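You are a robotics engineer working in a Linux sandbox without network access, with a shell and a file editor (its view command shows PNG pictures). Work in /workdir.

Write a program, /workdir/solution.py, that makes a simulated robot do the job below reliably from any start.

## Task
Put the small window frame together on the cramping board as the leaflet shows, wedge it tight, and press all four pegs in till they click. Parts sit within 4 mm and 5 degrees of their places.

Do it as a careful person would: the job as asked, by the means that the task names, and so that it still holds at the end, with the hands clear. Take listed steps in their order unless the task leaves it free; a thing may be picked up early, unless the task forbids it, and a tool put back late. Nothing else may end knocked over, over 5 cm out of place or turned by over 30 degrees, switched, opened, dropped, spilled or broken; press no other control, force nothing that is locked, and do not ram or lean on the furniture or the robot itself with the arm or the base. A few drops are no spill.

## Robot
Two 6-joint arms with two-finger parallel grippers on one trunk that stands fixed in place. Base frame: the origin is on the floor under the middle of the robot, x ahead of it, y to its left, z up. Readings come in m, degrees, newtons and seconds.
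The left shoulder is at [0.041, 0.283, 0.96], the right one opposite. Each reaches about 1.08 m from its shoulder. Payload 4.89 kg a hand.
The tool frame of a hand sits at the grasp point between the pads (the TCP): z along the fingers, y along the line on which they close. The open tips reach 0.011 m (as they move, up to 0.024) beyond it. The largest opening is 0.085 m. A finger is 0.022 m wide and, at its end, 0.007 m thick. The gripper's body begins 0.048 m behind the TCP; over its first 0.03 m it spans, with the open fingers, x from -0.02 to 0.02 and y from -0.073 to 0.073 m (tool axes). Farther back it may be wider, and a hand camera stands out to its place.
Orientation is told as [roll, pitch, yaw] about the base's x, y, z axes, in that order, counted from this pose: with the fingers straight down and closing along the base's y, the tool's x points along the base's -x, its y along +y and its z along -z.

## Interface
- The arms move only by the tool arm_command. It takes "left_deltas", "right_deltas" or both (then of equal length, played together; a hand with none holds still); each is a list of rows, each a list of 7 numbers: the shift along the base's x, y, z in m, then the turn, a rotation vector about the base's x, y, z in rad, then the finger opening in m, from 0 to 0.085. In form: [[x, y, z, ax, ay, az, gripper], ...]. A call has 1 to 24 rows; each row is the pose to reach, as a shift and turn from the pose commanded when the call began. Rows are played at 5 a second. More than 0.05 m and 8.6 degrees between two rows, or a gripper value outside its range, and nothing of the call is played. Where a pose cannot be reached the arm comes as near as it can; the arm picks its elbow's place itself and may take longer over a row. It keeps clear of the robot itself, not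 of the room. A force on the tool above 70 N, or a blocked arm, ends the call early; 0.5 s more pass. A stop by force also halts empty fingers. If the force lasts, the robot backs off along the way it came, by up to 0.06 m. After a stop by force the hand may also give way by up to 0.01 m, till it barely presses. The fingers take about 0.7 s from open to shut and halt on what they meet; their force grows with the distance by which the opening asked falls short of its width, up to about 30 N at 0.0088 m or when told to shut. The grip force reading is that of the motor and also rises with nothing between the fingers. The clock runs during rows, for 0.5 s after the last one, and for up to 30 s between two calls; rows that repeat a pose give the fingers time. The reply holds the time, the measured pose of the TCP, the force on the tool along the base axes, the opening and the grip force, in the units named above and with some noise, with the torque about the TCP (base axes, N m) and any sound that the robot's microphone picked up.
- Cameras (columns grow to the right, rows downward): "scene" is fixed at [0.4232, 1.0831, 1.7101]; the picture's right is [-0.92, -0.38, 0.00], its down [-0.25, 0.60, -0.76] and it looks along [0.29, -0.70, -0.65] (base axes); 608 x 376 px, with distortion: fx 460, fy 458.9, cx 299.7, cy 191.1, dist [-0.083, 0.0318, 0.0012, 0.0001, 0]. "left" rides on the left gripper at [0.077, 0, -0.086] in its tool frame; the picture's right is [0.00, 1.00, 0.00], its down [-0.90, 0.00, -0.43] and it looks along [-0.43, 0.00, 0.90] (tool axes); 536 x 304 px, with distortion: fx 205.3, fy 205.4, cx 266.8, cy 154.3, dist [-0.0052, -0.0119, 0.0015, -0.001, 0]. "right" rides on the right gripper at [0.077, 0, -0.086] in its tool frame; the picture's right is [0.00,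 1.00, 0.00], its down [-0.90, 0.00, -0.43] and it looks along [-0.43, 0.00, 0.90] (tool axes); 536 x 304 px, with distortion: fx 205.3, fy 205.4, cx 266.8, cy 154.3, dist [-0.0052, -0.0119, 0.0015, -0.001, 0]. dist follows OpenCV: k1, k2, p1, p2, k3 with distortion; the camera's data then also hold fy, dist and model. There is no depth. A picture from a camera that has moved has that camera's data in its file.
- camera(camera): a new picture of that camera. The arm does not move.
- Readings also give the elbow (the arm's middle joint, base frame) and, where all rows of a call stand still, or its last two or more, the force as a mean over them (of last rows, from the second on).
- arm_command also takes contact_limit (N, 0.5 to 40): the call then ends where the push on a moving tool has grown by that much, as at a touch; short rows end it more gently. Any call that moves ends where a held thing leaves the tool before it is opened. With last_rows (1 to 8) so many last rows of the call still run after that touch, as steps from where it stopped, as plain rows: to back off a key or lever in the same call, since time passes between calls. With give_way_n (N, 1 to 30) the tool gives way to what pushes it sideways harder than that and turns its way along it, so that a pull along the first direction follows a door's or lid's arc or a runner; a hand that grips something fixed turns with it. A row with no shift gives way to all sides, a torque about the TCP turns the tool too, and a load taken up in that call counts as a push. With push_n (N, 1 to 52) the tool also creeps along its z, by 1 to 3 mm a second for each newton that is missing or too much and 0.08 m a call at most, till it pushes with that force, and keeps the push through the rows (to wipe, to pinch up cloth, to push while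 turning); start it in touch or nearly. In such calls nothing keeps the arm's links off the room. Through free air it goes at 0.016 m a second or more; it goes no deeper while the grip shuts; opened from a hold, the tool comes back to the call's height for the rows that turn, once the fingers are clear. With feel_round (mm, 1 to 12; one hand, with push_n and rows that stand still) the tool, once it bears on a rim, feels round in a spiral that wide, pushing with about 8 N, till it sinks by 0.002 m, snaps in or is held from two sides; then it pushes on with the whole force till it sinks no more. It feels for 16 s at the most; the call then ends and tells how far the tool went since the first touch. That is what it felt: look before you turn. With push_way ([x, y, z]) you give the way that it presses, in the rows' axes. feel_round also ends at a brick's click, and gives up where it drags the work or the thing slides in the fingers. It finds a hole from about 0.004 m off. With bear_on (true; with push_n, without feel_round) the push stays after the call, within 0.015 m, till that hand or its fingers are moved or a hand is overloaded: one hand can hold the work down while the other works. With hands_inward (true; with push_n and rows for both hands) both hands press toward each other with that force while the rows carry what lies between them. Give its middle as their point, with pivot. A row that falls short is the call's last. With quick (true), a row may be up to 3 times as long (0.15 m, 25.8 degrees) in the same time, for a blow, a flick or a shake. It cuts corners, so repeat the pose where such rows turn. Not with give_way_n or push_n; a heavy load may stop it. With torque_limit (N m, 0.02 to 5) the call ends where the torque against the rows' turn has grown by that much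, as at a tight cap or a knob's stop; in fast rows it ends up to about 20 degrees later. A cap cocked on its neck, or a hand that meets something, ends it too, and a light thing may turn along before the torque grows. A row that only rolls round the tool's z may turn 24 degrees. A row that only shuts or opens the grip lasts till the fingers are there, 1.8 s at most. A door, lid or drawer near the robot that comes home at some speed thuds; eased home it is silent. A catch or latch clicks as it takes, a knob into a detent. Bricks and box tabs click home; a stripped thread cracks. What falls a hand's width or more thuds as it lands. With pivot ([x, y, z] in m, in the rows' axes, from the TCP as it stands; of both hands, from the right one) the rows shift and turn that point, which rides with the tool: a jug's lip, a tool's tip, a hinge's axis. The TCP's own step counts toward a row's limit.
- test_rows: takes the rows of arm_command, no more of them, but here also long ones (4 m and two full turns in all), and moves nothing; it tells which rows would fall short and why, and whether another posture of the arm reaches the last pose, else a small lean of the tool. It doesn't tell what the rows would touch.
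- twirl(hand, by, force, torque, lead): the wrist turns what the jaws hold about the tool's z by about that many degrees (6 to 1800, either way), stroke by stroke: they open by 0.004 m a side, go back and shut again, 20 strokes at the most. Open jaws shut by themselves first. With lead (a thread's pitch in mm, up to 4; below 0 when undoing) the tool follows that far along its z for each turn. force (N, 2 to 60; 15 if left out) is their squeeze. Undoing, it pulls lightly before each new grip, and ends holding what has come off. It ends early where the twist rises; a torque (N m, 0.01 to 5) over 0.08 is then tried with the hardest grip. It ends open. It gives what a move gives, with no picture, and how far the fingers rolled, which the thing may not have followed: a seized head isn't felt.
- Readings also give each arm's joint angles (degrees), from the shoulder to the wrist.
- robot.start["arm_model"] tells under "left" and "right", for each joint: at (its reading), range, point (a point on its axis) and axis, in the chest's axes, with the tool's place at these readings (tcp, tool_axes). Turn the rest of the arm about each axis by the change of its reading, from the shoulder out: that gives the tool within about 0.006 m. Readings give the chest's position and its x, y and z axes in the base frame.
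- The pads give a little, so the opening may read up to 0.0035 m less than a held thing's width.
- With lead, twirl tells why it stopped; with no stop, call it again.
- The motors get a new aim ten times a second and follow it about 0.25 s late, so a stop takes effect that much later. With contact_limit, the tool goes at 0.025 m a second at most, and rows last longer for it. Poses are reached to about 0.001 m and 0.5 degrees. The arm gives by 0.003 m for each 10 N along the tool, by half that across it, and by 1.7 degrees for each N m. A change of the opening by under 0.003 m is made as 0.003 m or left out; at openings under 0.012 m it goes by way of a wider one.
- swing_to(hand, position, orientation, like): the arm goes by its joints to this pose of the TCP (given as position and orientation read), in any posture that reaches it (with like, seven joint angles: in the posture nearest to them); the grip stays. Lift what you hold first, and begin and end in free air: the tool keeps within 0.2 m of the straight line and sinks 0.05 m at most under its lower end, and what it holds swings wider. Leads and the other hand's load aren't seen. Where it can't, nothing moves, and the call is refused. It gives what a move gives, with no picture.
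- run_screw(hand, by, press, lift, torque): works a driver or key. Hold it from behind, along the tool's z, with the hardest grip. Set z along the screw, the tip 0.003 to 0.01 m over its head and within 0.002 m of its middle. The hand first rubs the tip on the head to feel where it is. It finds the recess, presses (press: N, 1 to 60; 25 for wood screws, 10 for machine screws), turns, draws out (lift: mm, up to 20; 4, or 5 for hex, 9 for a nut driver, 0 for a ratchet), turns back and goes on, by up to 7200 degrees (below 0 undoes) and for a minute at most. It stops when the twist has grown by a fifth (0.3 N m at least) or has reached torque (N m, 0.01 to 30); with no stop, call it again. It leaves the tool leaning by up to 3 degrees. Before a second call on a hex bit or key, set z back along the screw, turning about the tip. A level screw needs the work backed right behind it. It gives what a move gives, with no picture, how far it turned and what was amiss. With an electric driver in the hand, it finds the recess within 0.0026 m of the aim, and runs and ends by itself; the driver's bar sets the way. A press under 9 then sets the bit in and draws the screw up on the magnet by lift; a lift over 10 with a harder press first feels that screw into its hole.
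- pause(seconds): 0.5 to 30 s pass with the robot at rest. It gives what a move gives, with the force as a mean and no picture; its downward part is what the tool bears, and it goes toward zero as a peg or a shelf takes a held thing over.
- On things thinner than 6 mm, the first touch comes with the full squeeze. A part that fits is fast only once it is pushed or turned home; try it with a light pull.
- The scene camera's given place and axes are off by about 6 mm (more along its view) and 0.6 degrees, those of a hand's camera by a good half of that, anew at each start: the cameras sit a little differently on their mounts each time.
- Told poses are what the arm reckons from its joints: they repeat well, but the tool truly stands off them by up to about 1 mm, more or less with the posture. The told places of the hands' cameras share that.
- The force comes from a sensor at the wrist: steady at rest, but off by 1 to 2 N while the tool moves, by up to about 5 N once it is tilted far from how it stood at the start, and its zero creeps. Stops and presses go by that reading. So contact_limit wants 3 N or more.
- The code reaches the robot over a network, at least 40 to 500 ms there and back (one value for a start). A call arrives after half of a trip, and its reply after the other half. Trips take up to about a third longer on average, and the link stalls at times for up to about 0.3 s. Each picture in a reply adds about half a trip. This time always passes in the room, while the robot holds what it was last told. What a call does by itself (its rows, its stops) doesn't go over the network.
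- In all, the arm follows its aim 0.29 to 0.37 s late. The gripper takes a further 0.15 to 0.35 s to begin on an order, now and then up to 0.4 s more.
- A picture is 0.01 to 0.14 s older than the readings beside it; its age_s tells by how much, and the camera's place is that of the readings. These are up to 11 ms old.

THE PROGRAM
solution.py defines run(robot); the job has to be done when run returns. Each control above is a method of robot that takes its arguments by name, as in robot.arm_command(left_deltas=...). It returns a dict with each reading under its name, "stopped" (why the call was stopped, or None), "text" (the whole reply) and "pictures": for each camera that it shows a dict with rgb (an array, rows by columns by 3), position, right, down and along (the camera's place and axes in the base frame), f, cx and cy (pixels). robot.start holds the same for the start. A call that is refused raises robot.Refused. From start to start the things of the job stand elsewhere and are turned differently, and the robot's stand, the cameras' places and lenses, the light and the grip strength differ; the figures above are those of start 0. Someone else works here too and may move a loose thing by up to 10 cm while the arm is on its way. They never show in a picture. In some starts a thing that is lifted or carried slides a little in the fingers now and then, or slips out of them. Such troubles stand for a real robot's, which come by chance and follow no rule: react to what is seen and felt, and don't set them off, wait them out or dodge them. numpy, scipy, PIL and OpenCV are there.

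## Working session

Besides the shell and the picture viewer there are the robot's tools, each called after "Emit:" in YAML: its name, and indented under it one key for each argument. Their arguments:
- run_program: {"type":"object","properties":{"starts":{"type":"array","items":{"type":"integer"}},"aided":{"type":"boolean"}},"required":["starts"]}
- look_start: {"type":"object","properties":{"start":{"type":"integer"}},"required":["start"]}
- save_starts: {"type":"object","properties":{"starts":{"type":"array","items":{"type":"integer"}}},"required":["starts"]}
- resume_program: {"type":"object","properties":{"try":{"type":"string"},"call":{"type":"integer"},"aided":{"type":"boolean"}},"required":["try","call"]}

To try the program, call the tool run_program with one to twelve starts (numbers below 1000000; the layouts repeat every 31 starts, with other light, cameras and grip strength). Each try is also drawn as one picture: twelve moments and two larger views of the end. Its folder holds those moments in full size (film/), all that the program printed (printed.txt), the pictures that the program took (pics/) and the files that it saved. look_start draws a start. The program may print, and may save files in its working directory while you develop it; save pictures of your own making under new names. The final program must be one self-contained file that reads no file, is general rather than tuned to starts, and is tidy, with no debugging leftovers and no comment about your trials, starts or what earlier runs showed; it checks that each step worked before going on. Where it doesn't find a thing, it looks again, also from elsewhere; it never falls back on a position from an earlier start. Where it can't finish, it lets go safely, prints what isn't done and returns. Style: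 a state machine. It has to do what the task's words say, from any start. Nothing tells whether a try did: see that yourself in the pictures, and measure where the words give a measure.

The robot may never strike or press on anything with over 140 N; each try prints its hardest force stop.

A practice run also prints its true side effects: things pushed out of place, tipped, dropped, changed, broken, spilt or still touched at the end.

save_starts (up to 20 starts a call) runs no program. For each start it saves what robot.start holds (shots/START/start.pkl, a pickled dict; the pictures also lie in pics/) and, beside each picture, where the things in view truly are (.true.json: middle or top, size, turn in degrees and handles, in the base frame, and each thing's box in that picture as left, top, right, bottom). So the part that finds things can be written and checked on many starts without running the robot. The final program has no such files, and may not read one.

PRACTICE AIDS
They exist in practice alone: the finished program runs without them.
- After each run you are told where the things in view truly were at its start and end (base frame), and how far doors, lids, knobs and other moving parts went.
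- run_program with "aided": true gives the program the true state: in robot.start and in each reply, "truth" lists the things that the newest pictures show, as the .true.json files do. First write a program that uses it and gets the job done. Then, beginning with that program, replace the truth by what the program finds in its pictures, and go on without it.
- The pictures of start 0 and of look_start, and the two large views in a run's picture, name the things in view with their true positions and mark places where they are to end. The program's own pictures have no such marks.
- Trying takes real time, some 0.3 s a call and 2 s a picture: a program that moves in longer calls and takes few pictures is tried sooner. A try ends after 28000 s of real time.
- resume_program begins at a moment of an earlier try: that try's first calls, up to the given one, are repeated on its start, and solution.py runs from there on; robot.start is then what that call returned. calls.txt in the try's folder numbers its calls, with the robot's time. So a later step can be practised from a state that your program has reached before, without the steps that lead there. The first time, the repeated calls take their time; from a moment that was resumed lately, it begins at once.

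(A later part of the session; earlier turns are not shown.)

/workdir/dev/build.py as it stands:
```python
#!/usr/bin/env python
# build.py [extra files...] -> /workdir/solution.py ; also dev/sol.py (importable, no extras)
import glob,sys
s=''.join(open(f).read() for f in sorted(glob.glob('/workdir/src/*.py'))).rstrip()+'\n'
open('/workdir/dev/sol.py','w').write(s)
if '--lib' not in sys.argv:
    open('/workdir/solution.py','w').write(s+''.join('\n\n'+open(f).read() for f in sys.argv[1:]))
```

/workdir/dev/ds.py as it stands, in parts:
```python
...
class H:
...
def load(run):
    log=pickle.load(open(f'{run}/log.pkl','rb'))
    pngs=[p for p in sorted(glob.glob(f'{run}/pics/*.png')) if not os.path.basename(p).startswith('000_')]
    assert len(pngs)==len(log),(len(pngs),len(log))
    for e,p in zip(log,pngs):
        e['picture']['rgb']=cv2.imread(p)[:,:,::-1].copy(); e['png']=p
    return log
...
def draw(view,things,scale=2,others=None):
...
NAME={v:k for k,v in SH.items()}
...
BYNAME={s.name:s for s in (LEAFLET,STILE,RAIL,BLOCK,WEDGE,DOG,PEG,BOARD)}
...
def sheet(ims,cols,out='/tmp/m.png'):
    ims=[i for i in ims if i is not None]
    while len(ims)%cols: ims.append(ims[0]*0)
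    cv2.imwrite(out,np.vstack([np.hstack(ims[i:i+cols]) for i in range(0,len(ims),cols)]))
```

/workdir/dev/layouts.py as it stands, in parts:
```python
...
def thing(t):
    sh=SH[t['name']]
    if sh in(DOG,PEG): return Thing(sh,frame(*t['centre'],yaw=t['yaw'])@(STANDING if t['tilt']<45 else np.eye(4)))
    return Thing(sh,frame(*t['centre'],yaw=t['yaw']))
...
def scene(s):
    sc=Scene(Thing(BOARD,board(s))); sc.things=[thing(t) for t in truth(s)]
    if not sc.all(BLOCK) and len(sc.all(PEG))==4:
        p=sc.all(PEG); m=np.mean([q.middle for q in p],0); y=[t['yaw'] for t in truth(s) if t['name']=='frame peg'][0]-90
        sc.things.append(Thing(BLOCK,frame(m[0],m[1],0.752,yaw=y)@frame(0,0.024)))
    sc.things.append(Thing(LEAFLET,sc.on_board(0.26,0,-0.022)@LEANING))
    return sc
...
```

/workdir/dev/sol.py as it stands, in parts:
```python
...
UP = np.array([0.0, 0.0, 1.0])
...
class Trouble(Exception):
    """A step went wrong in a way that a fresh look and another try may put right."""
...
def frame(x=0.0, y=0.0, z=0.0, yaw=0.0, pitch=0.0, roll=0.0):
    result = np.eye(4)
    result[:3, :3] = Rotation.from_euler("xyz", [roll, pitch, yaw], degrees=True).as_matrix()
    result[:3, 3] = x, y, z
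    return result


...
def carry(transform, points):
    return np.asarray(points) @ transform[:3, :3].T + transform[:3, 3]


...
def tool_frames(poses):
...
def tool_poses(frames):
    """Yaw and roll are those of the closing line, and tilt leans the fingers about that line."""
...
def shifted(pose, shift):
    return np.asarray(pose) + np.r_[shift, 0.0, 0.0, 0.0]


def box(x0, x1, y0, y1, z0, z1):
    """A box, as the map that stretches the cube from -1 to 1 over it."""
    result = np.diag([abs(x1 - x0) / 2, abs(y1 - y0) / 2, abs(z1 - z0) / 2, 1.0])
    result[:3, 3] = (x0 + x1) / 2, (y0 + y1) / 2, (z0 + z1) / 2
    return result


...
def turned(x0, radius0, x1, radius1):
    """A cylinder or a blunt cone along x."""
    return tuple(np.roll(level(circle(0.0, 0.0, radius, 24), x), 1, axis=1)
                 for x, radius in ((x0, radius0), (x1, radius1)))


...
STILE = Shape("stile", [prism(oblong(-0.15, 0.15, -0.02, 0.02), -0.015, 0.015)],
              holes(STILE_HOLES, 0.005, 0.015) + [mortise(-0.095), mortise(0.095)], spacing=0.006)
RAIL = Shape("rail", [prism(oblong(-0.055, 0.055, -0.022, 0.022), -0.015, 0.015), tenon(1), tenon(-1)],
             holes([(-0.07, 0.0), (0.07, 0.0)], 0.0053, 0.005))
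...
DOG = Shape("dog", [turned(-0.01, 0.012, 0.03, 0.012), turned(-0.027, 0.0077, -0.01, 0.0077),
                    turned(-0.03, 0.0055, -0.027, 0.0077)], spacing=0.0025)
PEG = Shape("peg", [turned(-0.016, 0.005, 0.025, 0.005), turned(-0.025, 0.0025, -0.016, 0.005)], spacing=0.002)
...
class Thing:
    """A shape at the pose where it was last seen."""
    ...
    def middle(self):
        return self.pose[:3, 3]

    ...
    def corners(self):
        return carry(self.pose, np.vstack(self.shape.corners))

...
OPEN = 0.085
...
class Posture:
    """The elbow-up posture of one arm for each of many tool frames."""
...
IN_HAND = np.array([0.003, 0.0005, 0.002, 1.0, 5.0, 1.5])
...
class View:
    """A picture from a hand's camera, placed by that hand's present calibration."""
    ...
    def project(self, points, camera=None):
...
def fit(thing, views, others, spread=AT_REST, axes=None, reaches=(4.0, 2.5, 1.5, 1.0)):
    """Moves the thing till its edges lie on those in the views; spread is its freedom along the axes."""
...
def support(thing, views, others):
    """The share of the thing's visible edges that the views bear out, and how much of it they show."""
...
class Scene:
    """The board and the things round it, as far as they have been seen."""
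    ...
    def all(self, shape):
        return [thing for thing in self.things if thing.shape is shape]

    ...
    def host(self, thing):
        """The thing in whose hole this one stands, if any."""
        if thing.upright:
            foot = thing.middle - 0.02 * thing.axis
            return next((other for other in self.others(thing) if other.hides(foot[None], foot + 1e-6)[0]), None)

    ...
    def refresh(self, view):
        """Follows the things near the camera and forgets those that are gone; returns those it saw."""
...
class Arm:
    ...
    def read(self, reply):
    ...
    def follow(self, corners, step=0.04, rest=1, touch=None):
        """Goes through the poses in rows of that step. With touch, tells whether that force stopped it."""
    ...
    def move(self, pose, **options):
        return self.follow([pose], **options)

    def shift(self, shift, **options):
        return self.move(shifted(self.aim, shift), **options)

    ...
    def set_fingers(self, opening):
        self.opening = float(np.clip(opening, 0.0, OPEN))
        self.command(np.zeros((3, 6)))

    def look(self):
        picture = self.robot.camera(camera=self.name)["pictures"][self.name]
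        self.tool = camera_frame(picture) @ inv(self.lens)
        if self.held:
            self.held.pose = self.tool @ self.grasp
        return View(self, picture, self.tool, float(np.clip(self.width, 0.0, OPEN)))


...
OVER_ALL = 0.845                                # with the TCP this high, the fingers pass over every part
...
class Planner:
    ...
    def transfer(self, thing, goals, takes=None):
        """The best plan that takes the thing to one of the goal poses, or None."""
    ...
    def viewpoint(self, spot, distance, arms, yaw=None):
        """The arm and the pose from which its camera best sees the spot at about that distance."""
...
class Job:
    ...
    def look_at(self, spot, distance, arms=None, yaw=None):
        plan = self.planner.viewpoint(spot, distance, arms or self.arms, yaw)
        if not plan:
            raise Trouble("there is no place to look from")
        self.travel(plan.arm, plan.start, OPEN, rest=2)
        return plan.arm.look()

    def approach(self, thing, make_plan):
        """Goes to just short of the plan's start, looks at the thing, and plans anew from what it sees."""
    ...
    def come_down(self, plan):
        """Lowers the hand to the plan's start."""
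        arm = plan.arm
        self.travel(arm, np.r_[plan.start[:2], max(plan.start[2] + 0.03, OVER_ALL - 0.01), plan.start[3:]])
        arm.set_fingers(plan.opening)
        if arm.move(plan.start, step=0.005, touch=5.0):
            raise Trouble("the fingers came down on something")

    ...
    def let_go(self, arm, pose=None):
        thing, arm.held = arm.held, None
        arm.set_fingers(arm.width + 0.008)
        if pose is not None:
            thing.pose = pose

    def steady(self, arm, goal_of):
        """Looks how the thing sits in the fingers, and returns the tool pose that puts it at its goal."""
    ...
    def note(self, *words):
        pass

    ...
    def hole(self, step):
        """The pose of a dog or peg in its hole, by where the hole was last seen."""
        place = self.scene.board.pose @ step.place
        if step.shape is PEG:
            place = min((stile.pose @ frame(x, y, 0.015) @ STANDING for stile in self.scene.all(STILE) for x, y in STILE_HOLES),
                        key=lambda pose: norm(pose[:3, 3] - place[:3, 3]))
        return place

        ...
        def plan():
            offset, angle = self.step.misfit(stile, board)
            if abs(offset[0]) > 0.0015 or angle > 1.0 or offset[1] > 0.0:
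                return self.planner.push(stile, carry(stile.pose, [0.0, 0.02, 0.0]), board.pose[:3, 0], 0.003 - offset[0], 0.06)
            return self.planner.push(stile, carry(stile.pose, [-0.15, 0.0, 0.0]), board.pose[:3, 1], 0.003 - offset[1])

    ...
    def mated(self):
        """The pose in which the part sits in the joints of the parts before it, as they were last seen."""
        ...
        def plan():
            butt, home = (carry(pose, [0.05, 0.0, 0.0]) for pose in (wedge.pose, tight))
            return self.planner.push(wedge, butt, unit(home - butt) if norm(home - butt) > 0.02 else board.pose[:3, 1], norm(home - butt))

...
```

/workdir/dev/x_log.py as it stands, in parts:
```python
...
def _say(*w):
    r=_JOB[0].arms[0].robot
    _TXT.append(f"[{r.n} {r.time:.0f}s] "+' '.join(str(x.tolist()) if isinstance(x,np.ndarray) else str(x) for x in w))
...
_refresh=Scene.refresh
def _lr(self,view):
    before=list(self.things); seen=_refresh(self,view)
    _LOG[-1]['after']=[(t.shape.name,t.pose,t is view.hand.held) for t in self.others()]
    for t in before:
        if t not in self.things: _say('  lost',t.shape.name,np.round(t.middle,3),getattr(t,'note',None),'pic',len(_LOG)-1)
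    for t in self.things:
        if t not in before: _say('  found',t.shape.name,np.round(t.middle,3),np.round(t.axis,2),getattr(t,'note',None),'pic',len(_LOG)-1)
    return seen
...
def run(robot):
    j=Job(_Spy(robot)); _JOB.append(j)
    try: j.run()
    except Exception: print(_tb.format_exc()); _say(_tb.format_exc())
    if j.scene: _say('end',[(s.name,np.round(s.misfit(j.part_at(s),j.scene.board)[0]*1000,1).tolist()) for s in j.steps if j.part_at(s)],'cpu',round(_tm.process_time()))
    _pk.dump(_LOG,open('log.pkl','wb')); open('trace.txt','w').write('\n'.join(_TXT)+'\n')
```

```bash
cd /workdir && head -c 6500 runs/013_start1/trace.txt; echo; grep -n "dog" runs/013_start17/trace.txt | head -20; tail -1 runs/013_start17/trace.txt
```

```text
[0 0s] find_board None pic 0
[4 8s] survey None pic 1
[33 59s] bring far stile pic 15
[36 93s]    plan left transfer 0.1 [0.809, 0.401, 0.77, 359.816, 0.0, 0.0] [0.803, 0.053, 0.792, -90.152, 0.0, 0.0]
[39 100s]   ! [] stopped in row 11 (left hand): the force on the tool changed by as much as was asked; the commanded pose now lies on the row's line, as far along as the tool got
[39 100s]   TROUBLE the fingers came down on something
[39 100s] recover far stile pic 16
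[42 104s]   lost stile [0.809, 0.401, 0.755] (0.12, 0.81) pic 16
[42 104s]   found stile [0.878, 0.411, 0.755] [-1.0, 0.01, 0.0] (1.0, 0.66) pic 16
[42 104s] bring far stile pic 17
[44 109s]    plan left transfer 0.1 [0.877, 0.411, 0.77, 359.482, 0.0, 0.0] [0.803, 0.053, 0.792, -90.002, 0.0, 0.0]
[48 119s] put_down far stile pic 18
[51 125s]    steady 1.04 [-1.4, 0.7, 0.8] [0.6, -0.0, 0.3]
[53 130s]   ! [] stopped in row 8 (left hand): the force on the tool changed by as much as was asked; the commanded pose now lies on the row's line, as far along as the tool got
[57 135s] square_up far stile [-106.1, -14.8, -0.0] 0.0 pic 20
[64 154s]   ! [] stopped in row 6 (left hand): the force on the tool changed by as much as was asked; the commanded pose now lies on the row's line, as far along as the tool got
[64 154s]    drive True [-9.5, -0.2, 0.1] [-1.9, -0.3, 0.0]
[67 157s] square_up far stile [-0.0, -15.8, -0.0] 0.0 pic 22
[75 177s]   ! [] stopped in row 7 (right hand): the force on the tool changed by as much as was asked; the commanded pose now lies on the row's line, as far along as the tool got
[75 177s]    drive True [0.2, -9.4, 0.0] [0.7, -1.2, 0.7]
[78 181s] bring left rail pic 24
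[80 186s]    plan right transfer 0.5 [0.674, -0.314, 0.769, 284.898, 15.0, 0.0] [0.775, 0.166, 0.791, -0.088, 15.0, -0.0]
[84 196s] put_down left rail pic 25
[88 204s]    steady 0.84 [-1.3, 0.3, 0.9] [0.2, 0.2, 0.1]
[94 215s] slide_in left rail [-55.2, 0.7, -0.0] 0.1 pic 27
[104 239s]   ! [] stopped in row 10 (left hand): the force on the tool changed by as much as was asked; the commanded pose now lies on the row's line, as far along as the tool got
[104 239s]    drive True [-5.6, -0.3, -0.7] [-0.6, -1.6, -0.2]
[109 246s] bring right rail pic 29
[112 253s]    plan right transfer 1.3 [0.732, -0.152, 0.779, 5.867, 0.0, 0.0] [0.763, -0.025, 0.801, -0.1, 0.0, -0.0]
[116 263s] put_down right rail pic 30
[119 266s]    steady 0.93 [-0.9, 0.3, 0.6] [-0.2, -0.1, 0.4]
[125 276s] slide_in right rail [-56.3, 0.4, -0.0] 0.2 pic 32
[134 295s]   ! [] stopped in row 9 (right hand): the force on the tool changed by as much as was asked; the commanded pose now lies on the row's line, as far along as the tool got
[134 295s]    drive True [-6.7, 0.4, 0.1] [-0.8, 1.1, 0.1]
[139 301s] slide_in right rail [-1.7, 0.7, -0.0] 0.1 pic 34
[146 315s]   ! [] stopped in row 5 (right hand): the force on the tool changed by as much as was asked; the commanded pose now lies on the row's line, as far along as the tool got
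[146 315s]    drive True [-4.8, -0.3, -0.1] [0.0, 0.1, 0.8]
[151 322s] bring near stile pic 36
[154 330s]    plan left transfer 0.1 [0.769, 0.306, 0.77, 16.373, 0.0, 0.0] [0.703, 0.071, 0.792, -90.154, 0.0, -0.0]
[158 340s] put_down near stile pic 37
[161 346s]    steady 1.03 [-0.4, 0.7, -0.1] [0.3, 0.1, 0.2]
[163 350s]   ! [] stopped in row 8 (left hand): the force on the tool changed by as much as was asked; the commanded pose now lies on the row's line, as far along as the tool got
[167 356s] slide_in near stile [-55.7, 2.1, 0.0] 0.0 pic 39
[177 380s]   ! [] stopped in row 10 (right hand): the force on the tool changed by as much as was asked; the commanded pose now lies on the row's line, as far along as the tool got
[177 380s]    drive True [-4.3, 0.2, -0.6] [-2.3, 0.8, 0.9]
[182 387s] bring left dog pic 41
[184 393s]    plan right transfer 0.0 [0.807, -0.245, 0.803, 15.0, 0.0, 0.0] [0.706, 0.156, 0.805, 31.094, 0.0, -0.0]
[188 403s] insert left dog pic 42
[191 409s]    steady 0.92 [-2.6, 0.3, 5.3] [-0.2, 3.5, -0.0]
[193 414s]    insert 4.3 [1.8, 1.8, 3.7]
[197 420s] bring right dog pic 44
[199 426s]    plan right transfer 0.0 [0.832, -0.297, 0.803, 0.0, 0.0, 0.0] [0.706, -0.015, 0.805, 23.67, 0.0, -0.0]
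[203 435s] insert right dog pic 45
[206 440s]    steady 0.97 [-2.3, 0.2, 5.0] [0.0, 3.3, -0.0]
[210 448s]    insert 4.8 [3.5, -0.5, 4.5]
[214 454s] bring left wedge pic 47
[214 454s]   TROUBLE there is no way to bring a wedge
[214 454s] recover left wedge pic 47
[217 460s] bring left wedge pic 48
[217 460s]   TROUBLE there is no way to bring a wedge
[217 460s] recover left wedge pic 48
[220 466s] bring left wedge pic 49
[220 466s]   TROUBLE there is no way to bring a wedge
[220 466s] recover left wedge pic 49
[223 472s] bring left wedge pic 50
[223 472s]   TROUBLE there is no way to bring a wedge
[223 472s] recover left wedge pic 50
[226 478s] bring left wedge pic 51
[226 478s]   TROUBLE there is no way to bring a wedge
[226 478s] recover left wedge pic 51
[229 484s] bring left wedge pic 52
[229 484s]   TROUBLE there is no way to bring a wedge
[229 484s] recover left wedge pic 52
[232 490s] bring left wedge pic 53
[232 490s]   TROUBLE there is no way to bring a wedge
[232 490s] recover left wedge pic 53
[235 495s] bring left wedge pic 54
[235 495s]   TROUBLE there is no way to bring a wedge
[235 495s] recover left wedge pic 54
[237 500s]   TROUBLE a pose was out of reach
[237 500s] recover left wedge pic 54
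[238 501s]   TROUBLE a pose was out of reach
[238 501s] recover left wedge pic 54
[239 502s]   TROUBLE a pose was out of reach
[239 502s] recover left wedge pic 54
[240 503s]   TROUBLE a pose was out of reach
[240 503s] recover left wedge pic 54
[241 504s]   TROUBLE a pose was out of reach
[241 504s] recover left wedge pic 54
[242 506s]   TROUBLE a pose was out of reach
[242 506s] recover left wedge pic 54
[243 507s]   TROUBLE a pose was out of reach
[243 507s] recover left wedge pic 54
[244 508s]   TROUBLE a pose was out of reach
[244 508s] recover left wedge pic 54
[245 509s]   TROUBLE a pose was out of reach
[245 509s] recover left wedge pic 54
[246 510s]   TROUBLE a pose was out of reach
[246 510s] recover left wedge pic 54
[247 511s]   TROUBLE a pose was out of reach
[247 511s] recover left wedge pic 54
[248 512s]   TROUBLE a pose was out of reach
[248 512s] recover left wedge pic 54
[249 514s]   TROUBLE a pose was out of reach
[249 514s] recover left wedge pic 54
[250 515s]   TROUBLE a pose was out of reach
[250 515s] recover left wedge p
52:[221 414s] bring left dog pic 47
54:[227 427s] insert left dog pic 48
58:[236 442s] bring right dog pic 50
60:[242 454s] insert right dog pic 51
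94:[282 522s] end [('far stile', [0.3, -1.7, -0.0]), ('left rail', [-2.2, -1.6, -0.0]), ('right rail', [-2.3, -0.9, -0.0]), ('near stile', [-1.2, -0.8, -0.0]), ('left dog', [0.9, 1.9, -2.9]), ('right dog', [2.0, 0.2, -8.5])] cpu 60
[282 522s] end [('far stile', [0.3, -1.7, -0.0]), ('left rail', [-2.2, -1.6, -0.0]), ('right rail', [-2.3, -0.9, -0.0]), ('near stile', [-1.2, -0.8, -0.0]), ('left dog', [0.9, 1.9, -2.9]), ('right dog', [2.0, 0.2, -8.5])] cpu 60
```

```bash
cd /workdir && cat > dev/ed.py <<'EOF'
import glob
class F:
    def __init__(s,n): s.p=glob.glob(f'/workdir/src/{n}*.py')[0] if str(n).isdigit() else n; s.s=open(s.p).read()
    def r(s,a,b,n=1):
        assert s.s.count(a)>=1,('missing',a); assert n==0 or s.s.count(a)==n,('count',s.s.count(a),a)
        s.s=s.s.replace(a,b); return s
    def between(s,a,b,new):
        assert s.s.count(a)==1,('count',s.s.count(a),a); i=s.s.index(a); j=s.s.index(b,i+1) if b else len(s.s); s.s=s.s[:i]+new+s.s[j:]; return s
    def w(s): open(s.p,'w').write(s.s)
EOF
cd dev && python - <<'EOF'
from ed import F
f=F(20)
f.r("def __init__(self, name, solids, rims=(), spacing=0.004):","def __init__(self, name, solids, rims=(), spacing=0.004, boxes=None):")
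f.r("        self.boxes = np.array([box(*np.c_[c.min(0), c.max(0)].ravel()) for c in self.corners])\n",
"        self.size = np.ptp(self.corners[0], axis=0)\n        self.boxes = np.array(boxes or [box(*np.c_[c.min(0), c.max(0)].ravel()) for c in self.corners])\n")
f.r('''-0.012, 0.012)],
              spacing=0.003)''','''-0.012, 0.012)],
              spacing=0.003, boxes=[frame(y=0.01 * way, yaw=4.57 * way) @ box(-0.05, 0.05, 0.0, -0.012 * way, -0.012, 0.012)
                                    for way in (1, -1)])''')
f.r('''turned(-0.03, 0.0055, -0.027, 0.0077)], spacing=0.0025)''','''turned(-0.03, 0.0055, -0.027, 0.0077)], spacing=0.0025,
            boxes=[frame(roll=spin) @ box(-0.01, 0.03, -0.012, 0.012, -0.005, 0.005) for spin in (0, 45, 90, 135)]
            + [box(-0.03, -0.01, -0.0077, 0.0077, -0.0077, 0.0077)])''')
f.w()
f=F(70)
f.r("    _, across, height = 2 * np.diag(shape.boxes[0])[:3]\n","    _, across, height = shape.size\n")
f.r("OVER_ALL = 0.845","OVER_ALL = 0.855")
f.r('''                if (Posture(arm.side, tool_frames(poses)).in_reach.all()
''','''                if (Posture(arm.side, tool_frames(poses[2:])).in_reach.all()
''')
f.w()
f=F(40)
f.r("IN_A_HOLE = np.array([0.001, 0.001, 0.004, 1.0, 1.0, 1e-4])","IN_A_HOLE = np.array([0.0001, 0.0001, 0.003, 0.3, 0.3, 1e-4])")
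f.r("IN_HAND = np.array([0.003, 0.0005, 0.002, 1.0, 5.0, 1.5])","IN_HAND = np.array([0.0002, 0.0002, 0.003, 0.3, 3.0, 1.0])")
f.w()
f=F(50)
f.r("    def refresh(self, view):\n        \"\"\"Follows the things near the camera and forgets those that are gone; returns those it saw.\"\"\"",
"    def refresh(self, view, *targets):\n        \"\"\"Measures the targets, follows what has moved and forgets what is gone; returns the things it saw.\"\"\"")
f.r('''            if share > 0.55 and shown > 0.25:
                for guest in [other for other in self.things if self.host(other) is thing]:
                    guest.pose = trial.pose @ inv(thing.pose) @ guest.pose
                thing.pose = trial.pose
                seen.append(thing)
''','''            if share > 0.55 and shown > 0.25:
                if thing in targets or share > support(thing, [view], others)[0] + 0.1:
                    self.move(thing, trial.pose)
                seen.append(thing)
''')
f.r('''    def forget(self, thing):''','''    def move(self, thing, pose):
        for guest in [other for other in self.things if self.host(other) is thing]:
            guest.pose = pose @ inv(thing.pose) @ guest.pose
        thing.pose = pose

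    def forget(self, thing):''')
f.w()
f=F(80)
f.r("if thing not in self.scene.refresh(plan.arm.look()):","if thing not in self.scene.refresh(plan.arm.look(), thing, self.scene.host(thing), *mates):")
f.r("def approach(self, thing, make_plan):","def approach(self, thing, make_plan, *mates):")
f.r("max(plan.start[2] + 0.03, OVER_ALL - 0.01)","max(plan.start[2], OVER_ALL - 0.015)")
f.between("    def withdraw(","    def let_go(",'''    def rise(self, arm, away=np.zeros(3)):
        """Lifts the empty hand clear of the work."""
        back = shifted(arm.aim, away)
        arm.follow([back, np.r_[back[:2], max(back[2], OVER_ALL - 0.015), back[3:]]], step=0.015, rest=0)

    def withdraw(self, arm, away=np.zeros(3)):
        """Lifts the empty hand clear and looks at what it has done."""
        self.rise(arm, away)
        arm.shift(-0.03 * arm.tool[:3, 2], step=0.015, rest=0)
        arm.set_fingers(OPEN)
        return self.scene.refresh(arm.look(), self.part)

    def grip(self, thing, plan):
        arm = plan.arm
        self.come_down(plan)
        arm.set_fingers(plan.width - 0.01)
        if not -0.006 < arm.width - plan.width < 0.003:
            raise Trouble(f"the grip on the {thing.shape.name} is not right")
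        before = thing.pose
        seen = self.scene.refresh(arm.look(), thing)
        self.note("grip", round(arm.width * 1000, 1), thing in seen, thing.note, np.round((thing.middle - before[:3, 3]) * 1000, 1))
        if thing not in self.scene.things:
            raise Trouble(f"the {thing.shape.name} has been moved")
        arm.held, arm.grasp = thing, inv(arm.tool) @ thing.pose

''')
f.between("        self.scene.refresh(view)\n        before, others","        goal = goal_of()",'''        self.scene.refresh(view, *targets)
        before, others = thing.pose, self.scene.others(thing)
        axes = frame(*carry(arm.tool, [0.0, 0.0, 0.015]), arm.pose[3])
        tried = [(support(thing, [view], others)[0] + 0.08, thing.pose)]
        for slide, turn in ((0.0, 0.0), (0.005, 0.0), (0.0, 8.0), (0.0, -8.0)):
            trial = Thing(thing.shape, axes @ frame(z=-slide, pitch=turn) @ inv(axes) @ before)
            fit(trial, [view], others, IN_HAND, axes, (8.0, 4.0, 2.5, 1.5, 1.0))
            tried.append((support(trial, [view], others)[0], trial.pose))
        share, pose = max(tried, key=lambda each: each[0])
        if share > 0.5:
            thing.pose, arm.grasp = pose, inv(arm.tool) @ pose
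        self.note("steady", np.round([each[0] for each in tried], 2), np.round((inv(axes)[:3, :3] @ (pose - before)[:3, 3]) * 1000, 1),
                  np.round(Rotation.from_matrix(inv(axes)[:3, :3] @ pose[:3, :3] @ before[:3, :3].T @ axes[:3, :3]).as_rotvec(degrees=True), 1))
''')
f.r("def steady(self, arm, goal_of):","def steady(self, arm, goal_of, *targets):")
f.r("end = self.steady(arm, lambda: self.hole(step))","end = self.steady(arm, lambda: self.hole(step), *self.scene.all(STILE))")
f.r("lambda: self.planner.transfer(part, [self.mated()]))","lambda: self.planner.transfer(part, [self.mated()]), *self.scene.all(RAIL))")
f.r("seen = self.scene.refresh(arm.look())\n            left","seen = self.scene.refresh(arm.look(), wedge)\n            left")
f.r('''        self.withdraw(arm)
        return self.choose if self.scene.things else self.survey''','''        self.rise(arm)
        if not self.scene.things:
            return self.survey
        if self.part and self.planner.viewpoint(self.part.middle, 0.22, [arm]):
            self.scene.refresh(self.look_at(self.part.middle, 0.22, [arm]), self.part)
        return self.choose''')
f.r("        if step.shape is DOG:\n","        if step.shape is RAIL and self.steps[3].done:\n            return True\n        if step.shape is DOG:\n")
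f.w()
f=F('/workdir/dev/x_log.py')
f.r("def _lr(self,view):\n    before=list(self.things); seen=_refresh(self,view)","def _lr(self,view,*a):\n    before=list(self.things); seen=_refresh(self,view,*a)")
f.r("if h or (rep['stopped'] and 'contact' not in rep['stopped'] and 'touch' not in rep['stopped']): _say('  !',h,rep['stopped'])","if h or (rep['stopped'] and 'as much as was asked' not in rep['stopped']): _say('  !',h,(rep['stopped'] or '')[:90])")
f.r("def run(robot):","_print=print\ndef print(*a):\n    if str(a[0]).startswith(('Not done','The frame','Trace')): _print(*a)\ndef run(robot):")
f.w()
EOF
cd .. && python dev/build.py dev/x_log.py
```

```text
(no output)
```

Emit:
run_program:
  starts: [1,17,0]
  aided: true

```text
start 1: the program ran to its end; ended at 814 s after 413 calls; force stops 0; side effects: none; picture: runs/014_start1/film.png
truly, at the start (base frame, m): frame stile middle [0.768, 0.305, 0.755], turned 17.0 degrees; frame rail middle [0.747, -0.151, 0.755], turned 6.0 degrees; cramp wedge middle [0.712, 0.601, 0.752], turned 114.0 degrees; frame stile middle [0.808, 0.4, 0.755], turned 180.0 degrees; frame rail middle [0.675, -0.318, 0.755], turned 105.0 degrees; cramp wedge middle [0.768, 0.49, 0.752], turned -12.0 degrees; round dog middle [0.831, -0.297, 0.77], turned 61.0 degrees; round dog middle [0.807, -0.246, 0.77], turned 122.0 degrees; frame peg middle [0.889, -0.174, 0.773], turned 0.0 degrees; frame peg middle [0.889, -0.218, 0.773], turned 0.0 degrees; frame peg middle [0.889, -0.262, 0.773], turned 0.0 degrees; frame peg middle [0.889, -0.306, 0.773], turned 0.0 degrees; peg block middle [0.913, -0.24, 0.752], turned -90.0 degrees; baluster middle [0.738, 0.78, 0.829], turned -90.0 degrees
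truly, at the end (base frame, m): frame stile middle [0.758, 0.071, 0.777], turned -90.0 degrees; frame rail middle [0.833, -0.024, 0.777], turned 0.0 degrees; cramp wedge middle [0.728, -0.012, 0.774], turned -95.0 degrees; frame stile middle [0.908, 0.07, 0.777], turned 90.0 degrees; frame rail middle [0.833, 0.166, 0.777], turned 180.0 degrees; cramp wedge middle [0.728, 0.159, 0.774], turned -95.0 degrees; round dog middle [0.705, 0.155, 0.772], turned 95.0 degrees; round dog middle [0.705, -0.015, 0.772], turned 147.0 degrees; frame peg middle [0.903, 0.165, 0.791], turned 34.0 degrees; frame peg middle [0.889, -0.262, 0.773], turned 0.0 degrees; frame peg middle [0.78, 0.174, 0.797], turned -78.0 degrees; power switch middle [0.394, -0.62, 0.875], turned to 90.0 degrees (shut 0.0, open 90.0); baluster middle [0.738, 0.78, 0.829], turned -90.0 degrees
truly, parts that move: power switch turns from 0 (shut) to 90 (open) degrees: 90 at the start, 90 to 90 on the way, 90 at the end
Not done: near left peg, near right peg

start 17: the program ran to its end; ended at 1074 s after 633 calls; force stops 0; side effects: none; picture: runs/014_start17/film.png
truly, at the start (base frame, m): frame stile middle [0.862, 0.256, 0.755], turned -7.0 degrees; frame rail middle [0.797, -0.225, 0.755], turned 1.0 degrees; cramp wedge middle [0.962, 0.508, 0.752], turned 85.0 degrees; frame stile middle [0.912, 0.382, 0.755], turned 179.0 degrees; frame rail middle [0.777, -0.35, 0.755], turned -22.0 degrees; cramp wedge middle [0.837, 0.516, 0.752], turned 36.0 degrees; round dog middle [0.965, -0.428, 0.77], turned 117.0 degrees; round dog middle [1.045, -0.41, 0.77], turned -101.0 degrees; frame peg middle [0.932, -0.212, 0.773], turned 0.0 degrees; frame peg middle [0.932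, -0.256, 0.773], turned 0.0 degrees; frame peg middle [0.932, -0.3, 0.773], turned 0.0 degrees; frame peg middle [0.933, -0.344, 0.773], turned 0.0 degrees; power switch middle [0.444, -0.67, 0.875], turned to 90.0 degrees (shut 0.0, open 90.0); planer plug middle [0.483, -0.61, 0.62], turned -90.0 degrees
truly, at the end (base frame, m): frame stile middle [0.808, 0.019, 0.777], turned -90.0 degrees; frame rail middle [0.883, 0.113, 0.777], turned 0.0 degrees; cramp wedge middle [0.778, -0.062, 0.774], turned -95.0 degrees; frame stile middle [0.958, 0.018, 0.777], turned 90.0 degrees; frame rail middle [0.883, -0.077, 0.777], turned -1.0 degrees; cramp wedge middle [0.778, 0.108, 0.774], turned -95.0 degrees; round dog middle [0.755, 0.105, 0.772], turned 162.0 degrees; round dog middle [0.755, -0.065, 0.772], turned -85.0 degrees; frame peg middle [0.817, 0.119, 0.806], turned -57.0 degrees; frame peg middle [0.953, 0.113, 0.791], turned 27.0 degrees; frame peg middle [0.823, 0.105, 0.797], turned 99.0 degrees; frame peg middle [0.953, -0.077, 0.791], turned 15.0 degrees; power switch middle [0.444, -0.67, 0.875], turned to 90.0 degrees (shut 0.0, open 90.0); baluster middle [0.788, 0.73, 0.829], turned -90.0 degrees
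truly, parts that move: power switch turns from 0 (shut) to 90 (open) degrees: 90 at the start, 90 to 90 on the way, 90 at the end
Not done: near left peg, near right peg

start 0: the program ran to its end; ended at 605 s after 337 calls; force stops 0; side effects: none; picture: runs/014_start0/film.png
truly, at the start (base frame, m): frame stile middle [0.801, 0.255, 0.755], turned 166.0 degrees; frame rail middle [0.723, -0.202, 0.755], turned -178.0 degrees; cramp wedge middle [0.73, 0.524, 0.752], turned -32.0 degrees; frame stile middle [0.797, 0.356, 0.755], turned -179.0 degrees; frame rail middle [0.728, -0.336, 0.755], turned 47.0 degrees; cramp wedge middle [0.875, 0.472, 0.752], turned 18.0 degrees; round dog middle [1.006, -0.205, 0.77], turned 105.0 degrees; round dog middle [0.94, -0.216, 0.77], turned -174.0 degrees; frame peg middle [0.881, -0.275, 0.773], turned -13.0 degrees; frame peg middle [0.871, -0.318, 0.773], turned -13.0 degrees; frame peg middle [0.861, -0.361, 0.773], turned -13.0 degrees; frame peg middle [0.851, -0.404, 0.773], turned -13.0 degrees
truly, at the end (base frame, m): frame stile middle [0.758, 0.02, 0.777], turned -90.0 degrees; frame rail middle [0.833, -0.075, 0.777], turned -180.0 degrees; cramp wedge middle [0.728, -0.061, 0.774], turned -95.0 degrees; frame stile middle [0.908, 0.02, 0.777], turned 90.0 degrees; frame rail middle [0.833, 0.115, 0.777], turned 0.0 degrees; cramp wedge middle [0.728, 0.109, 0.774], turned -95.0 degrees; round dog middle [0.705, -0.065, 0.772], turned 124.0 degrees; round dog middle [0.705, 0.105, 0.772], turned -138.0 degrees; frame peg middle [0.881, -0.275, 0.773], turned -13.0 degrees; frame peg middle [0.871, -0.318, 0.773], turned -13.0 degrees; frame peg middle [0.861, -0.361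, 0.773], turned -13.0 degrees; frame peg middle [0.851, -0.404, 0.773], turned -13.0 degrees; baluster middle [0.738, 0.73, 0.829], turned -90.0 degrees; power switch middle [0.394, -0.67, 0.875], turned to 90.0 degrees (shut 0.0, open 90.0); drilled block middle [0.738, 0.73, 0.752], turned -90.0 degrees
truly, parts that move: power switch turns from 0 (shut) to 90 (open) degrees: 90 at the start, 90 to 90 on the way, 90 at the end
Not done: far left peg, far right peg, near left peg, near right peg
```

```bash
cd /workdir && sed -n '/bring left dog/,$p' runs/014_start1/trace.txt | cut -c1-150 | head -75; echo ....; sed -n '/bring far left peg/,$p' runs/014_start0/trace.txt | cut -c1-150 | head -12;  grep -c TROUBLE runs/014*/trace.txt
```

```text
[205 412s] bring left dog pic 50
[207 418s]    plan right transfer 0.0 [0.832, -0.297, 0.803, 0.0, 0.0, 0.0] [0.706, 0.155, 0.805, 31.895, -0.0, -0.0]
[212 428s]    grip 23.6 True (0.82, 0.36) [-0.7, 0.6, 0.0]
[212 428s] insert left dog pic 52
[215 434s]    steady [0.82, 0.78, 0.79, 0.81, 0.78] [0.0, 0.0, 0.0] [-0.0, -0.0, -0.0]
[218 441s]    insert 2.4 [-0.7, 0.7, -1.1]
[223 448s] bring right dog pic 54
[225 453s]    plan right transfer 0.0 [0.807, -0.245, 0.803, 0.0, 0.0, 0.0] [0.706, -0.015, 0.805, 22.039, 0.0, -0.0]
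[230 463s]    grip 23.6 True (0.86, 0.37) [-0.3, -0.2, -0.0]
[230 463s] insert right dog pic 56
[233 468s]    steady [0.89, 0.87, 0.88, 0.8, 0.87] [0.0, 0.0, 0.0] [0.0, -0.0, 0.0]
[235 473s]    insert 2.5 [-0.9, 0.9, -0.9]
[240 480s] bring left wedge pic 58
[243 487s]    plan left transfer 0.2 [0.78, 0.488, 0.769, -12.164, 0.0, 0.0] [0.701, 0.077, 0.791, -110.068, 0.0, 0.0]
[248 498s]    grip 23.6 True (1.0, 0.57) [0.1, 0.1, -0.0]
[248 498s] put_down left wedge pic 60
[251 504s]    steady [0.97, 0.89, 0.89, 0.89, 0.9] [0.0, 0.0, 0.0] [0.0, 0.0, 0.0]
[258 516s] drive_wedge left wedge [-24.0, -66.3, -0.0] 15.6 pic 62
[260 520s]    push left [0.672, 0.028, 0.794, 330.932, 15.0, 0.0] [0.713, 0.101, 0.794, 330.932, 15.0, 0.0]
[265 534s]    drive False [0.4, 0.2, 0.0] [-0.5, -1.6, -0.1]
[266 534s]    wedge left True (0.77, 0.64) 3.0
[268 536s]    wedge left True (0.89, 0.69) -1.2
[272 542s] bring right wedge pic 66
[274 548s]    plan left transfer 0.3 [0.708, 0.613, 0.769, 113.455, 0.0, 0.0] [0.704, -0.094, 0.791, -108.086, 0.0, 0.0]
[279 558s]    grip 23.6 True (0.98, 0.53) [0.7, 0.6, -0.0]
[279 558s] put_down right wedge pic 68
[283 569s]    steady [1.06, 0.98, 0.98, 0.98, 0.87] [0.0, 0.0, 0.0] [-0.0, -0.0, 0.0]
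[290 581s] drive_wedge right wedge [-20.7, -66.5, -0.0] 13.7 pic 70
[292 585s]    push left [0.677, -0.143, 0.794, 334.046, 15.0, 0.0] [0.713, -0.07, 0.794, 334.046, 15.0, 0.0]
[297 599s]    drive False [-0.2, -0.1, 0.1] [-0.8, -1.4, -0.1]
[298 599s]    wedge left True (0.91, 0.59) 0.3
[302 605s] bring far left peg pic 73
[304 610s]    plan left transfer 2.4 [0.882, -0.166, 0.804, -45.0, 35.0, 0.0] [0.895, 0.168, 0.824, -9.922, 34.789, 0.532]
[309 620s]    grip 10.0 False (0.98, 0.16) [0.5, 0.1, 0.0]
[309 620s] insert far left peg pic 75
[312 625s]    steady [0.83, 0.79, 0.64, 0.58, 0.8] [0.0, 0.0, 0.0] [-0.0, 0.0, -0.0]
[314 630s]    insert 1.7 [-0.3, -1.7, -0.1]
[319 638s] press_in far left peg [0.1, 0.1, 1.4] 0.1 pic 77
[328 655s]   ! ['heard: snap'] 
[328 655s]    press 1 [-15.0, 5.0, 0.0] [-1.9, -1.2, 18.6] 0.4
[332 660s] bring far right peg pic 79
[335 669s]    plan right transfer 0.6 [0.887, -0.218, 0.806, 15.0, 10.0, 0.0] [0.901, -0.025, 0.826, 25.14, 10.719, 0.148]
[340 679s]    grip 10.0 False (0.92, 0.1) [0.2, 0.3, 0.0]
[340 679s] insert far right peg pic 81
[343 684s]    steady [0.88, 0.89, 0.86, 0.45, 0.86] [-0.5, -0.0, 0.8] [-0.0, 1.6, 0.0]
[346 690s]    insert 1.3 [-0.4, 0.3, 0.7]
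[351 697s] press_in far right peg [-0.0, 0.3, 2.2] 0.1 pic 83
[360 714s]   ! ['heard: snap'] 
[360 714s]    press 1 [15.0, 15.0, 0.0] [-2.6, 0.0, 18.0] 0.3
[364 719s] bring near left peg pic 85
[366 724s]    plan right transfer 0.5 [0.886, -0.306, 0.807, 0.0, 10.0, 0.0] [0.761, 0.166, 0.826, 29.863, 10.221, 0.419]
[371 732s]    grip 10.0 False (0.72, 0.12) [0.5, 0.4, 0.0]
[371 732s] insert near left peg pic 87
[374 740s]    steady [0.84, 0.84, 0.91, 0.54, 0.84] [2.2, -0.1, -7.7] [-0.1, -5.2, -0.1]
[377 746s]    insert 16.2 [-1.0, 0.8, 1.8]
[379 748s]    steady [0.93, 0.87, 0.88, 0.53, 0.85] [0.0, 0.0, 0.0] [0.0, -0.0, 0.0]
[383 756s]    insert 16.3 [-0.5, 1.0, 1.7]
[385 758s]    steady [0.85, 0.84, 0.81, 0.51, 0.87] [-1.0, 0.2, 1.4] [0.2, 2.0, 0.1]
[387 762s]    insert 17.3 [-0.5, 1.5, 1.3]
[388 764s]   TROUBLE the peg did not go into its hole
[388 764s] recover near left peg pic 90
[394 773s] press_in near left peg [-0.4, 1.4, 17.5] 0.2 pic 91
[397 781s]   lost peg [0.763, 0.167, 0.809] (0.4, 0.88) pic 91
[397 781s]   lost wedge [0.728, 0.16, 0.774] (0.29, 0.66) pic 91
[397 781s]   TROUBLE the peg is not where it was
[397 781s] recover near left peg pic 92
[400 787s] search near left peg pic 93
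[404 797s]   found peg [0.725, 0.185, 0.767] [0.16, 0.99, -0.0] (0.85, 0.92) pic 94
[404 797s]   found wedge [0.728, 0.16, 0.774] [-0.08, -1.0, -0.0] (0.96, 0.87) pic 94
[404 797s] bring near left peg pic 95
[404 797s]   TROUBLE there is no way to bring a peg
[404 797s] recover near left peg pic 95
[405 802s] bring near left peg pic 95
[405 802s]   TROUBLE there is no way to bring a peg
[405 802s] recover near left peg pic 95
....
[298 547s] bring far left peg pic 73
[299 554s]   TROUBLE there is no clear way for the arm
[299 554s] recover far left peg pic 73
[300 555s]   TROUBLE there is no clear way for the arm
[300 555s] recover far left peg pic 73
[301 557s]   TROUBLE there is no clear way for the arm
[301 557s] recover far left peg pic 73
[302 558s]   TROUBLE there is no clear way for the arm
[302 558s] recover far left peg pic 73
[303 559s]   TROUBLE there is no clear way for the arm
[303 559s] recover far left peg pic 73
[304 561s]   TROUBLE there is no clear way for the arm
runs/014_start0/trace.txt:40
runs/014_start1/trace.txt:10
runs/014_start17/trace.txt:11
```

```bash
cd /workdir && sed -n '/bring near left peg/,$p' runs/014_start17/trace.txt | cut -c1-150 | head -24; cd dev && cat >> ds.py <<'EOF'
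def at(log,i,after=False):
    """view and scene of log entry i"""
    e=log[i]; h=H(e['hand']); h.mount=e['mount']; h.grey=e['grey']; h.calibrated=True
    v=View(h,e['picture'],e['tool'],e['opening'])
    L=e.get('after') if after and e.get('after') else e['things']
    ts=[Thing(BYNAME[n],p) for n,p,_ in L]; sc=Scene(ts[0]); sc.things=ts[1:]; sc.surveyed=e['surveyed']
    h.held=next((t for t,(_,_,hd) in zip(ts,L) if hd),None)
    return v,sc
def truths(e,name): return [(t['centre'],t['yaw'],t['tilt']) for t in e['truth'] or [] if name in t['name']]
def zoom(v,things,centre,r=60,scale=3,others=None):
    im=draw(v,things,scale,others); im=cv2.copyMakeBorder(im,*[r*scale]*4,0); x,y=(np.array(centre)*scale).astype(int)+r*scale
    return im[y-r*scale:y+r*scale,x-r*scale:x+r*scale]
EOF
python build.py --lib; python - <<'EOF'
from ds import *
ims=[]
log=load('/workdir/runs/014_start1')
for i in (74,75,80,81,86,87,88,89):
    v,sc=at(log,i); pg=min(sc.all(PEG),key=lambda t:norm(t.middle-v.tool[:3,3]))
    tr=min(truths(log[i],'frame peg'),key=lambda t:norm(t[0]-pg.middle))
    print(i,np.round(pg.middle,4),tr)
    ims.append(zoom(v,[pg]+sc.all(STILE),v.project(pg.middle[None]-0.015*UP)[0],50,4,sc.others()))
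sheet(ims,4)
EOF
```

```text
[525 911s] bring near left peg pic 125
[527 914s]    plan right transfer 0.5 [0.929, -0.212, 0.807, 0.0, 10.0, 0.0] [0.812, 0.112, 0.826, 28.94, 9.884, 0.32]
[532 923s]    grip 9.9 False (0.91, 0.1) [0.1, 0.1, 0.0]
[532 923s] insert near left peg pic 127
[535 928s]    steady [0.84, 0.82, 0.84, 0.65, 0.83] [1.9, -0.2, -6.3] [-0.2, -4.6, -0.1]
[537 932s]    insert 17.6 [-0.8, -0.5, 1.5]
[539 934s]    steady [0.94, 0.82, 0.86, 0.58, 0.81] [0.0, 0.0, 0.0] [0.0, 0.0, -0.0]
[543 940s]    insert 17.6 [-0.9, -1.0, 2.1]
[545 942s]    steady [0.91, 0.83, 0.86, 0.55, 0.83] [0.0, 0.0, 0.0] [-0.0, 0.0, -0.0]
[547 946s]    insert 17.4 [-0.9, -1.0, 1.9]
[548 948s]   TROUBLE the peg did not go into its hole
[548 948s] recover near left peg pic 130
[554 956s] press_in near left peg [-0.4, -2.2, 16.8] 0.6 pic 131
[557 963s]   TROUBLE the peg is not where it was
[557 963s] recover near left peg pic 132
[560 966s]   found peg [0.813, 0.113, 0.783] [-0.0, 0.0, 1.0] (0.69, 0.41) pic 132
[560 966s] press_in near left peg [-0.3, -1.9, -7.7] 0.2 pic 133
[566 976s]    press 0 [-15.0, 0.0, 0.0] [-0.2, 0.4, 1.1] -13.9
[570 980s] press_in near left peg [-0.4, -1.9, 1.0] 0.0 pic 135
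[572 982s]   TROUBLE the peg is not where it was
[572 982s] recover near left peg pic 136
[575 984s]   found peg [0.813, 0.113, 0.783] [-0.0, 0.0, 1.0] (0.78, 0.41) pic 136
[575 984s] press_in near left peg [-0.3, -1.9, -8.1] 0.1 pic 137
[581 994s]    press 0 [-15.0, 0.0, 0.0] [0.2, -0.1, 1.9] -13.9
74 [ 0.889  -0.1728  0.773 ] ([0.889, -0.174, 0.773], 0.0, 1)
75 [0.9051 0.1672 0.8254] ([0.905, 0.167, 0.825], 35.0, 0)
80 [ 0.8895 -0.2175  0.7716] ([0.889, -0.218, 0.773], 0.0, 1)
81 [ 0.9036 -0.0236  0.825 ] ([0.903, -0.024, 0.827], 10.0, 1)
86 [ 0.8887 -0.3058  0.7727] ([0.889, -0.306, 0.773], 0.0, 1)
87 [0.7646 0.1688 0.8251] ([0.765, 0.168, 0.825], 29.0, 0)
88 [0.7627 0.1669 0.8251] ([0.761, 0.165, 0.833], 30.0, 7)
89 [0.7634 0.1668 0.8247] ([0.761, 0.165, 0.833], 30.0, 8)
```

View /tmp/m.png

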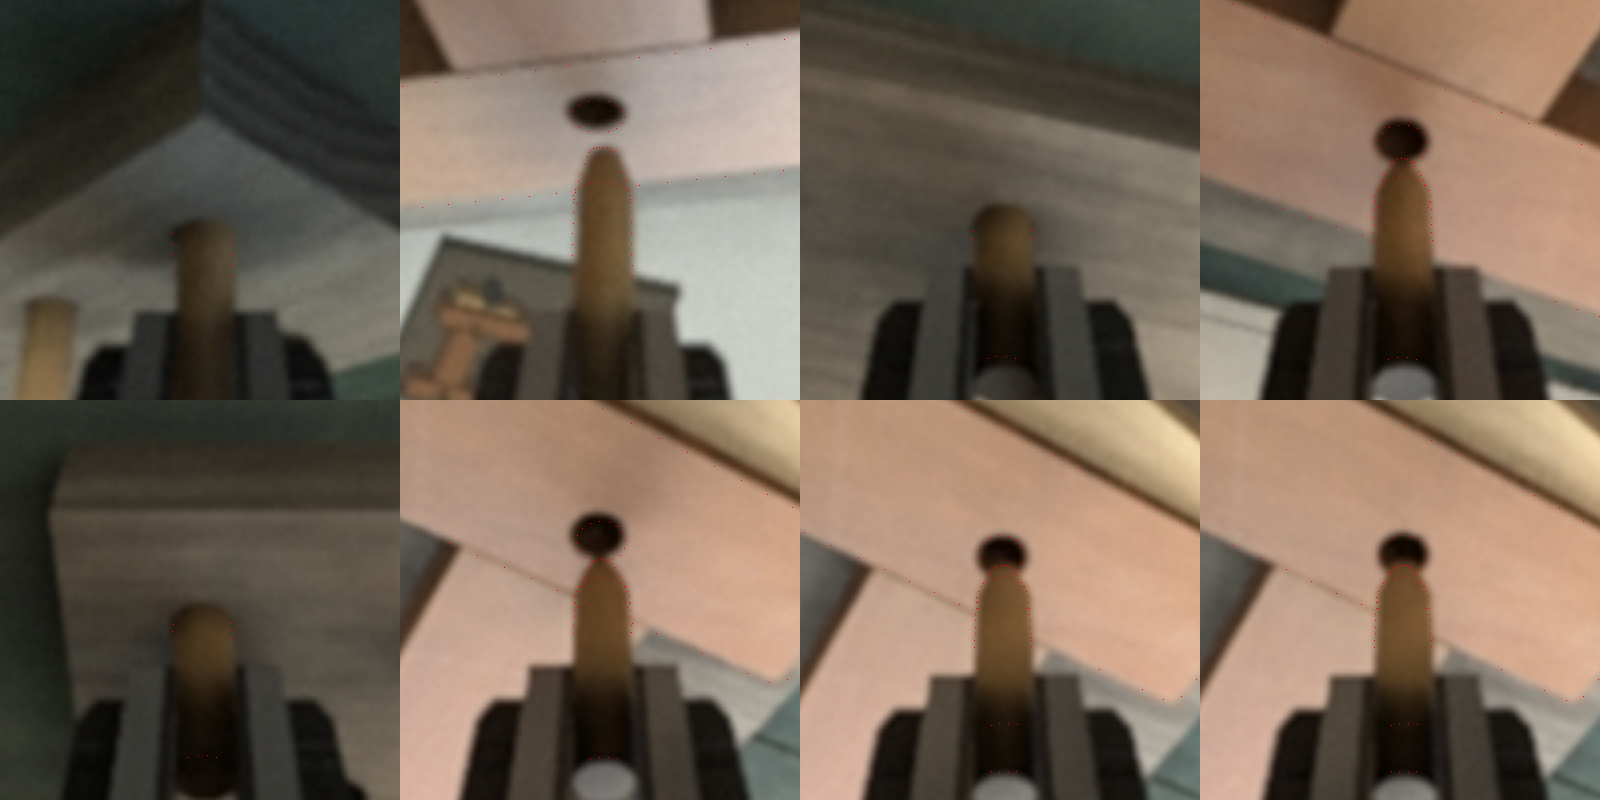

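```bash
cd /workdir/dev && cat > t_slide.py <<'EOF'
from ds import *
for run in sorted(sum((glob.glob(f'/workdir/runs/{a}*') for a in sys.argv[1:]),[])):
    log=pickle.load(open(f'{run}/log.pkl','rb')); out=[]
    for i,e in enumerate(log):
        for n,p,hd in e['things'] or []:
            if hd and e['truth']:
                c=[t for t in e['truth'] if t['name']==NAME[BYNAME[n]]]
                if not c: continue
                t=min(c,key=lambda t:norm(t['centre']-p[:3,3])); d=(t['centre']-p[:3,3])*1000
                yaw=tool_poses(e['tool'])[3]; d=frame(yaw=-yaw)[:3,:3]@d
                if norm(d)>2.2 or t['tilt']>2: out.append(f"{i}:{n}{np.round(d).astype(int).tolist()}t{t['tilt']}")
    print(run[-12:],' '.join(out))
EOF
python t_slide.py 014; cd ..; grep -h "left the tool\|slipped" runs/014*/trace.txt; grep -v "^.\{0,14\}   " runs/014_start17/trace.txt | cut -c1-70 | sed -n '3,60p' | awk '{printf "%s | ", $0}' | sed 's/\[[0-9]* [0-9]*s\] //g'
```

```text
s/014_start0 20:stile[-2, 1, -3]t0
s/014_start1 88:peg[-2, -1, 8]t7 89:peg[-3, 0, 8]t8
/014_start17 115:peg[2, -1, 1]t7 128:peg[-2, 0, 8]t6 129:peg[-2, 0, 7]t6 144:peg[-3, 0, 1]t14 145:peg[-1, 0, 0]t17
[43 98s]   ! [] stopped in row 4 (left hand): the held thing left the tool; the commanded pose is now the 
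[43 98s]   TROUBLE the stile slipped from the fingers
bring far stile pic 15 | put_down far stile pic 17 | square_up far stile [-106.5, -17.5, -0.0] 1.1 pic 19 | square_up far stile [0.1, -18.0, -0.0] 0.1 pic 21 | bring left rail pic 23 | put_down left rail pic 25 | slide_in left rail [-54.3, 0.6, -0.0] 0.3 pic 27 | slide_in left rail [-2.2, -0.1, 0.0] 0.1 pic 30 | slide_in left rail [-1.9, -0.8, -0.0] 0.1 pic 33 | slide_in left rail [-2.1, -0.6, -0.0] 0.6 pic 36 | bring right rail pic 39 | put_down right rail pic 41 | slide_in right rail [-54.5, 0.5, -0.0] 0.3 pic 43 | slide_in right rail [-1.8, -2.7, -0.0] 0.2 pic 46 | slide_in right rail [-1.4, -2.4, -0.0] 0.0 pic 49 | slide_in right rail [-1.8, -2.2, -0.0] 0.1 pic 52 | bring near stile pic 55 | put_down near stile pic 57 | slide_in right rail [-2.0, -3.5, -0.0] 0.1 pic 59 | slide_in near stile [-56.3, -2.2, -0.0] 0.8 pic 62 | slide_in near stile [-1.3, -2.3, -0.0] 0.0 pic 65 | slide_in near stile [-1.2, -2.4, -0.0] 0.1 pic 68 | slide_in near stile [-1.2, -2.3, -0.0] 0.0 pic 71 | bring left dog pic 74 | insert left dog pic 76 | bring right dog pic 78 | insert right dog pic 80 | bring left wedge pic 82 | put_down left wedge pic 84 | drive_wedge left wedge [-22.3, -67.2, -0.0] 15.7 pic 86 | bring right wedge pic 90 | put_down right wedge pic 92 | drive_wedge right wedge [-19.1, -69.0, -0.0] 12.9 pic 94 | recover right wedge pic 97 | drive_wedge right wedge [-18.9, -69.0, -0.0] 12.7 pic 98 | recover right wedge pic 101 | drive_wedge right wedge [-18.9, -69.0, -0.0] 12.8 pic 102 | recover right wedge pic 105 | drive_wedge right wedge [-18.8, -68.9, -0.0] 12.8 pic 106 | bring far left peg pic 112 | insert far left peg pic 114 | press_in far left peg [0.2, -2.1, 1.3] 0.2 pic 117 | bring far right peg pic 119 | insert far right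 peg pic 121 | press_in far right peg [-0.1, -2.5, 0.8] 0.1 pic 123 | bring near left peg pic 125 | insert near left peg pic 127 | recover near left peg pic 130 | press_in near left peg [-0.4, -2.2, 16.8] 0.6 pic 131 | recover near left peg pic 132 | press_in near left peg [-0.3, -1.9, -7.7] 0.2 pic 133 | press_in near left peg [-0.4, -1.9, 1.0] 0.0 pic 135 | recover near left peg pic 136 | press_in near left peg [-0.3, -1.9, -8.1] 0.1 pic 137 | press_in near left peg [-0.4, -2.0, 1.0] 0.0 pic 139 | recover near left peg pic 140 | bring near left peg pic 141 | insert near left peg pic 143 | 
```

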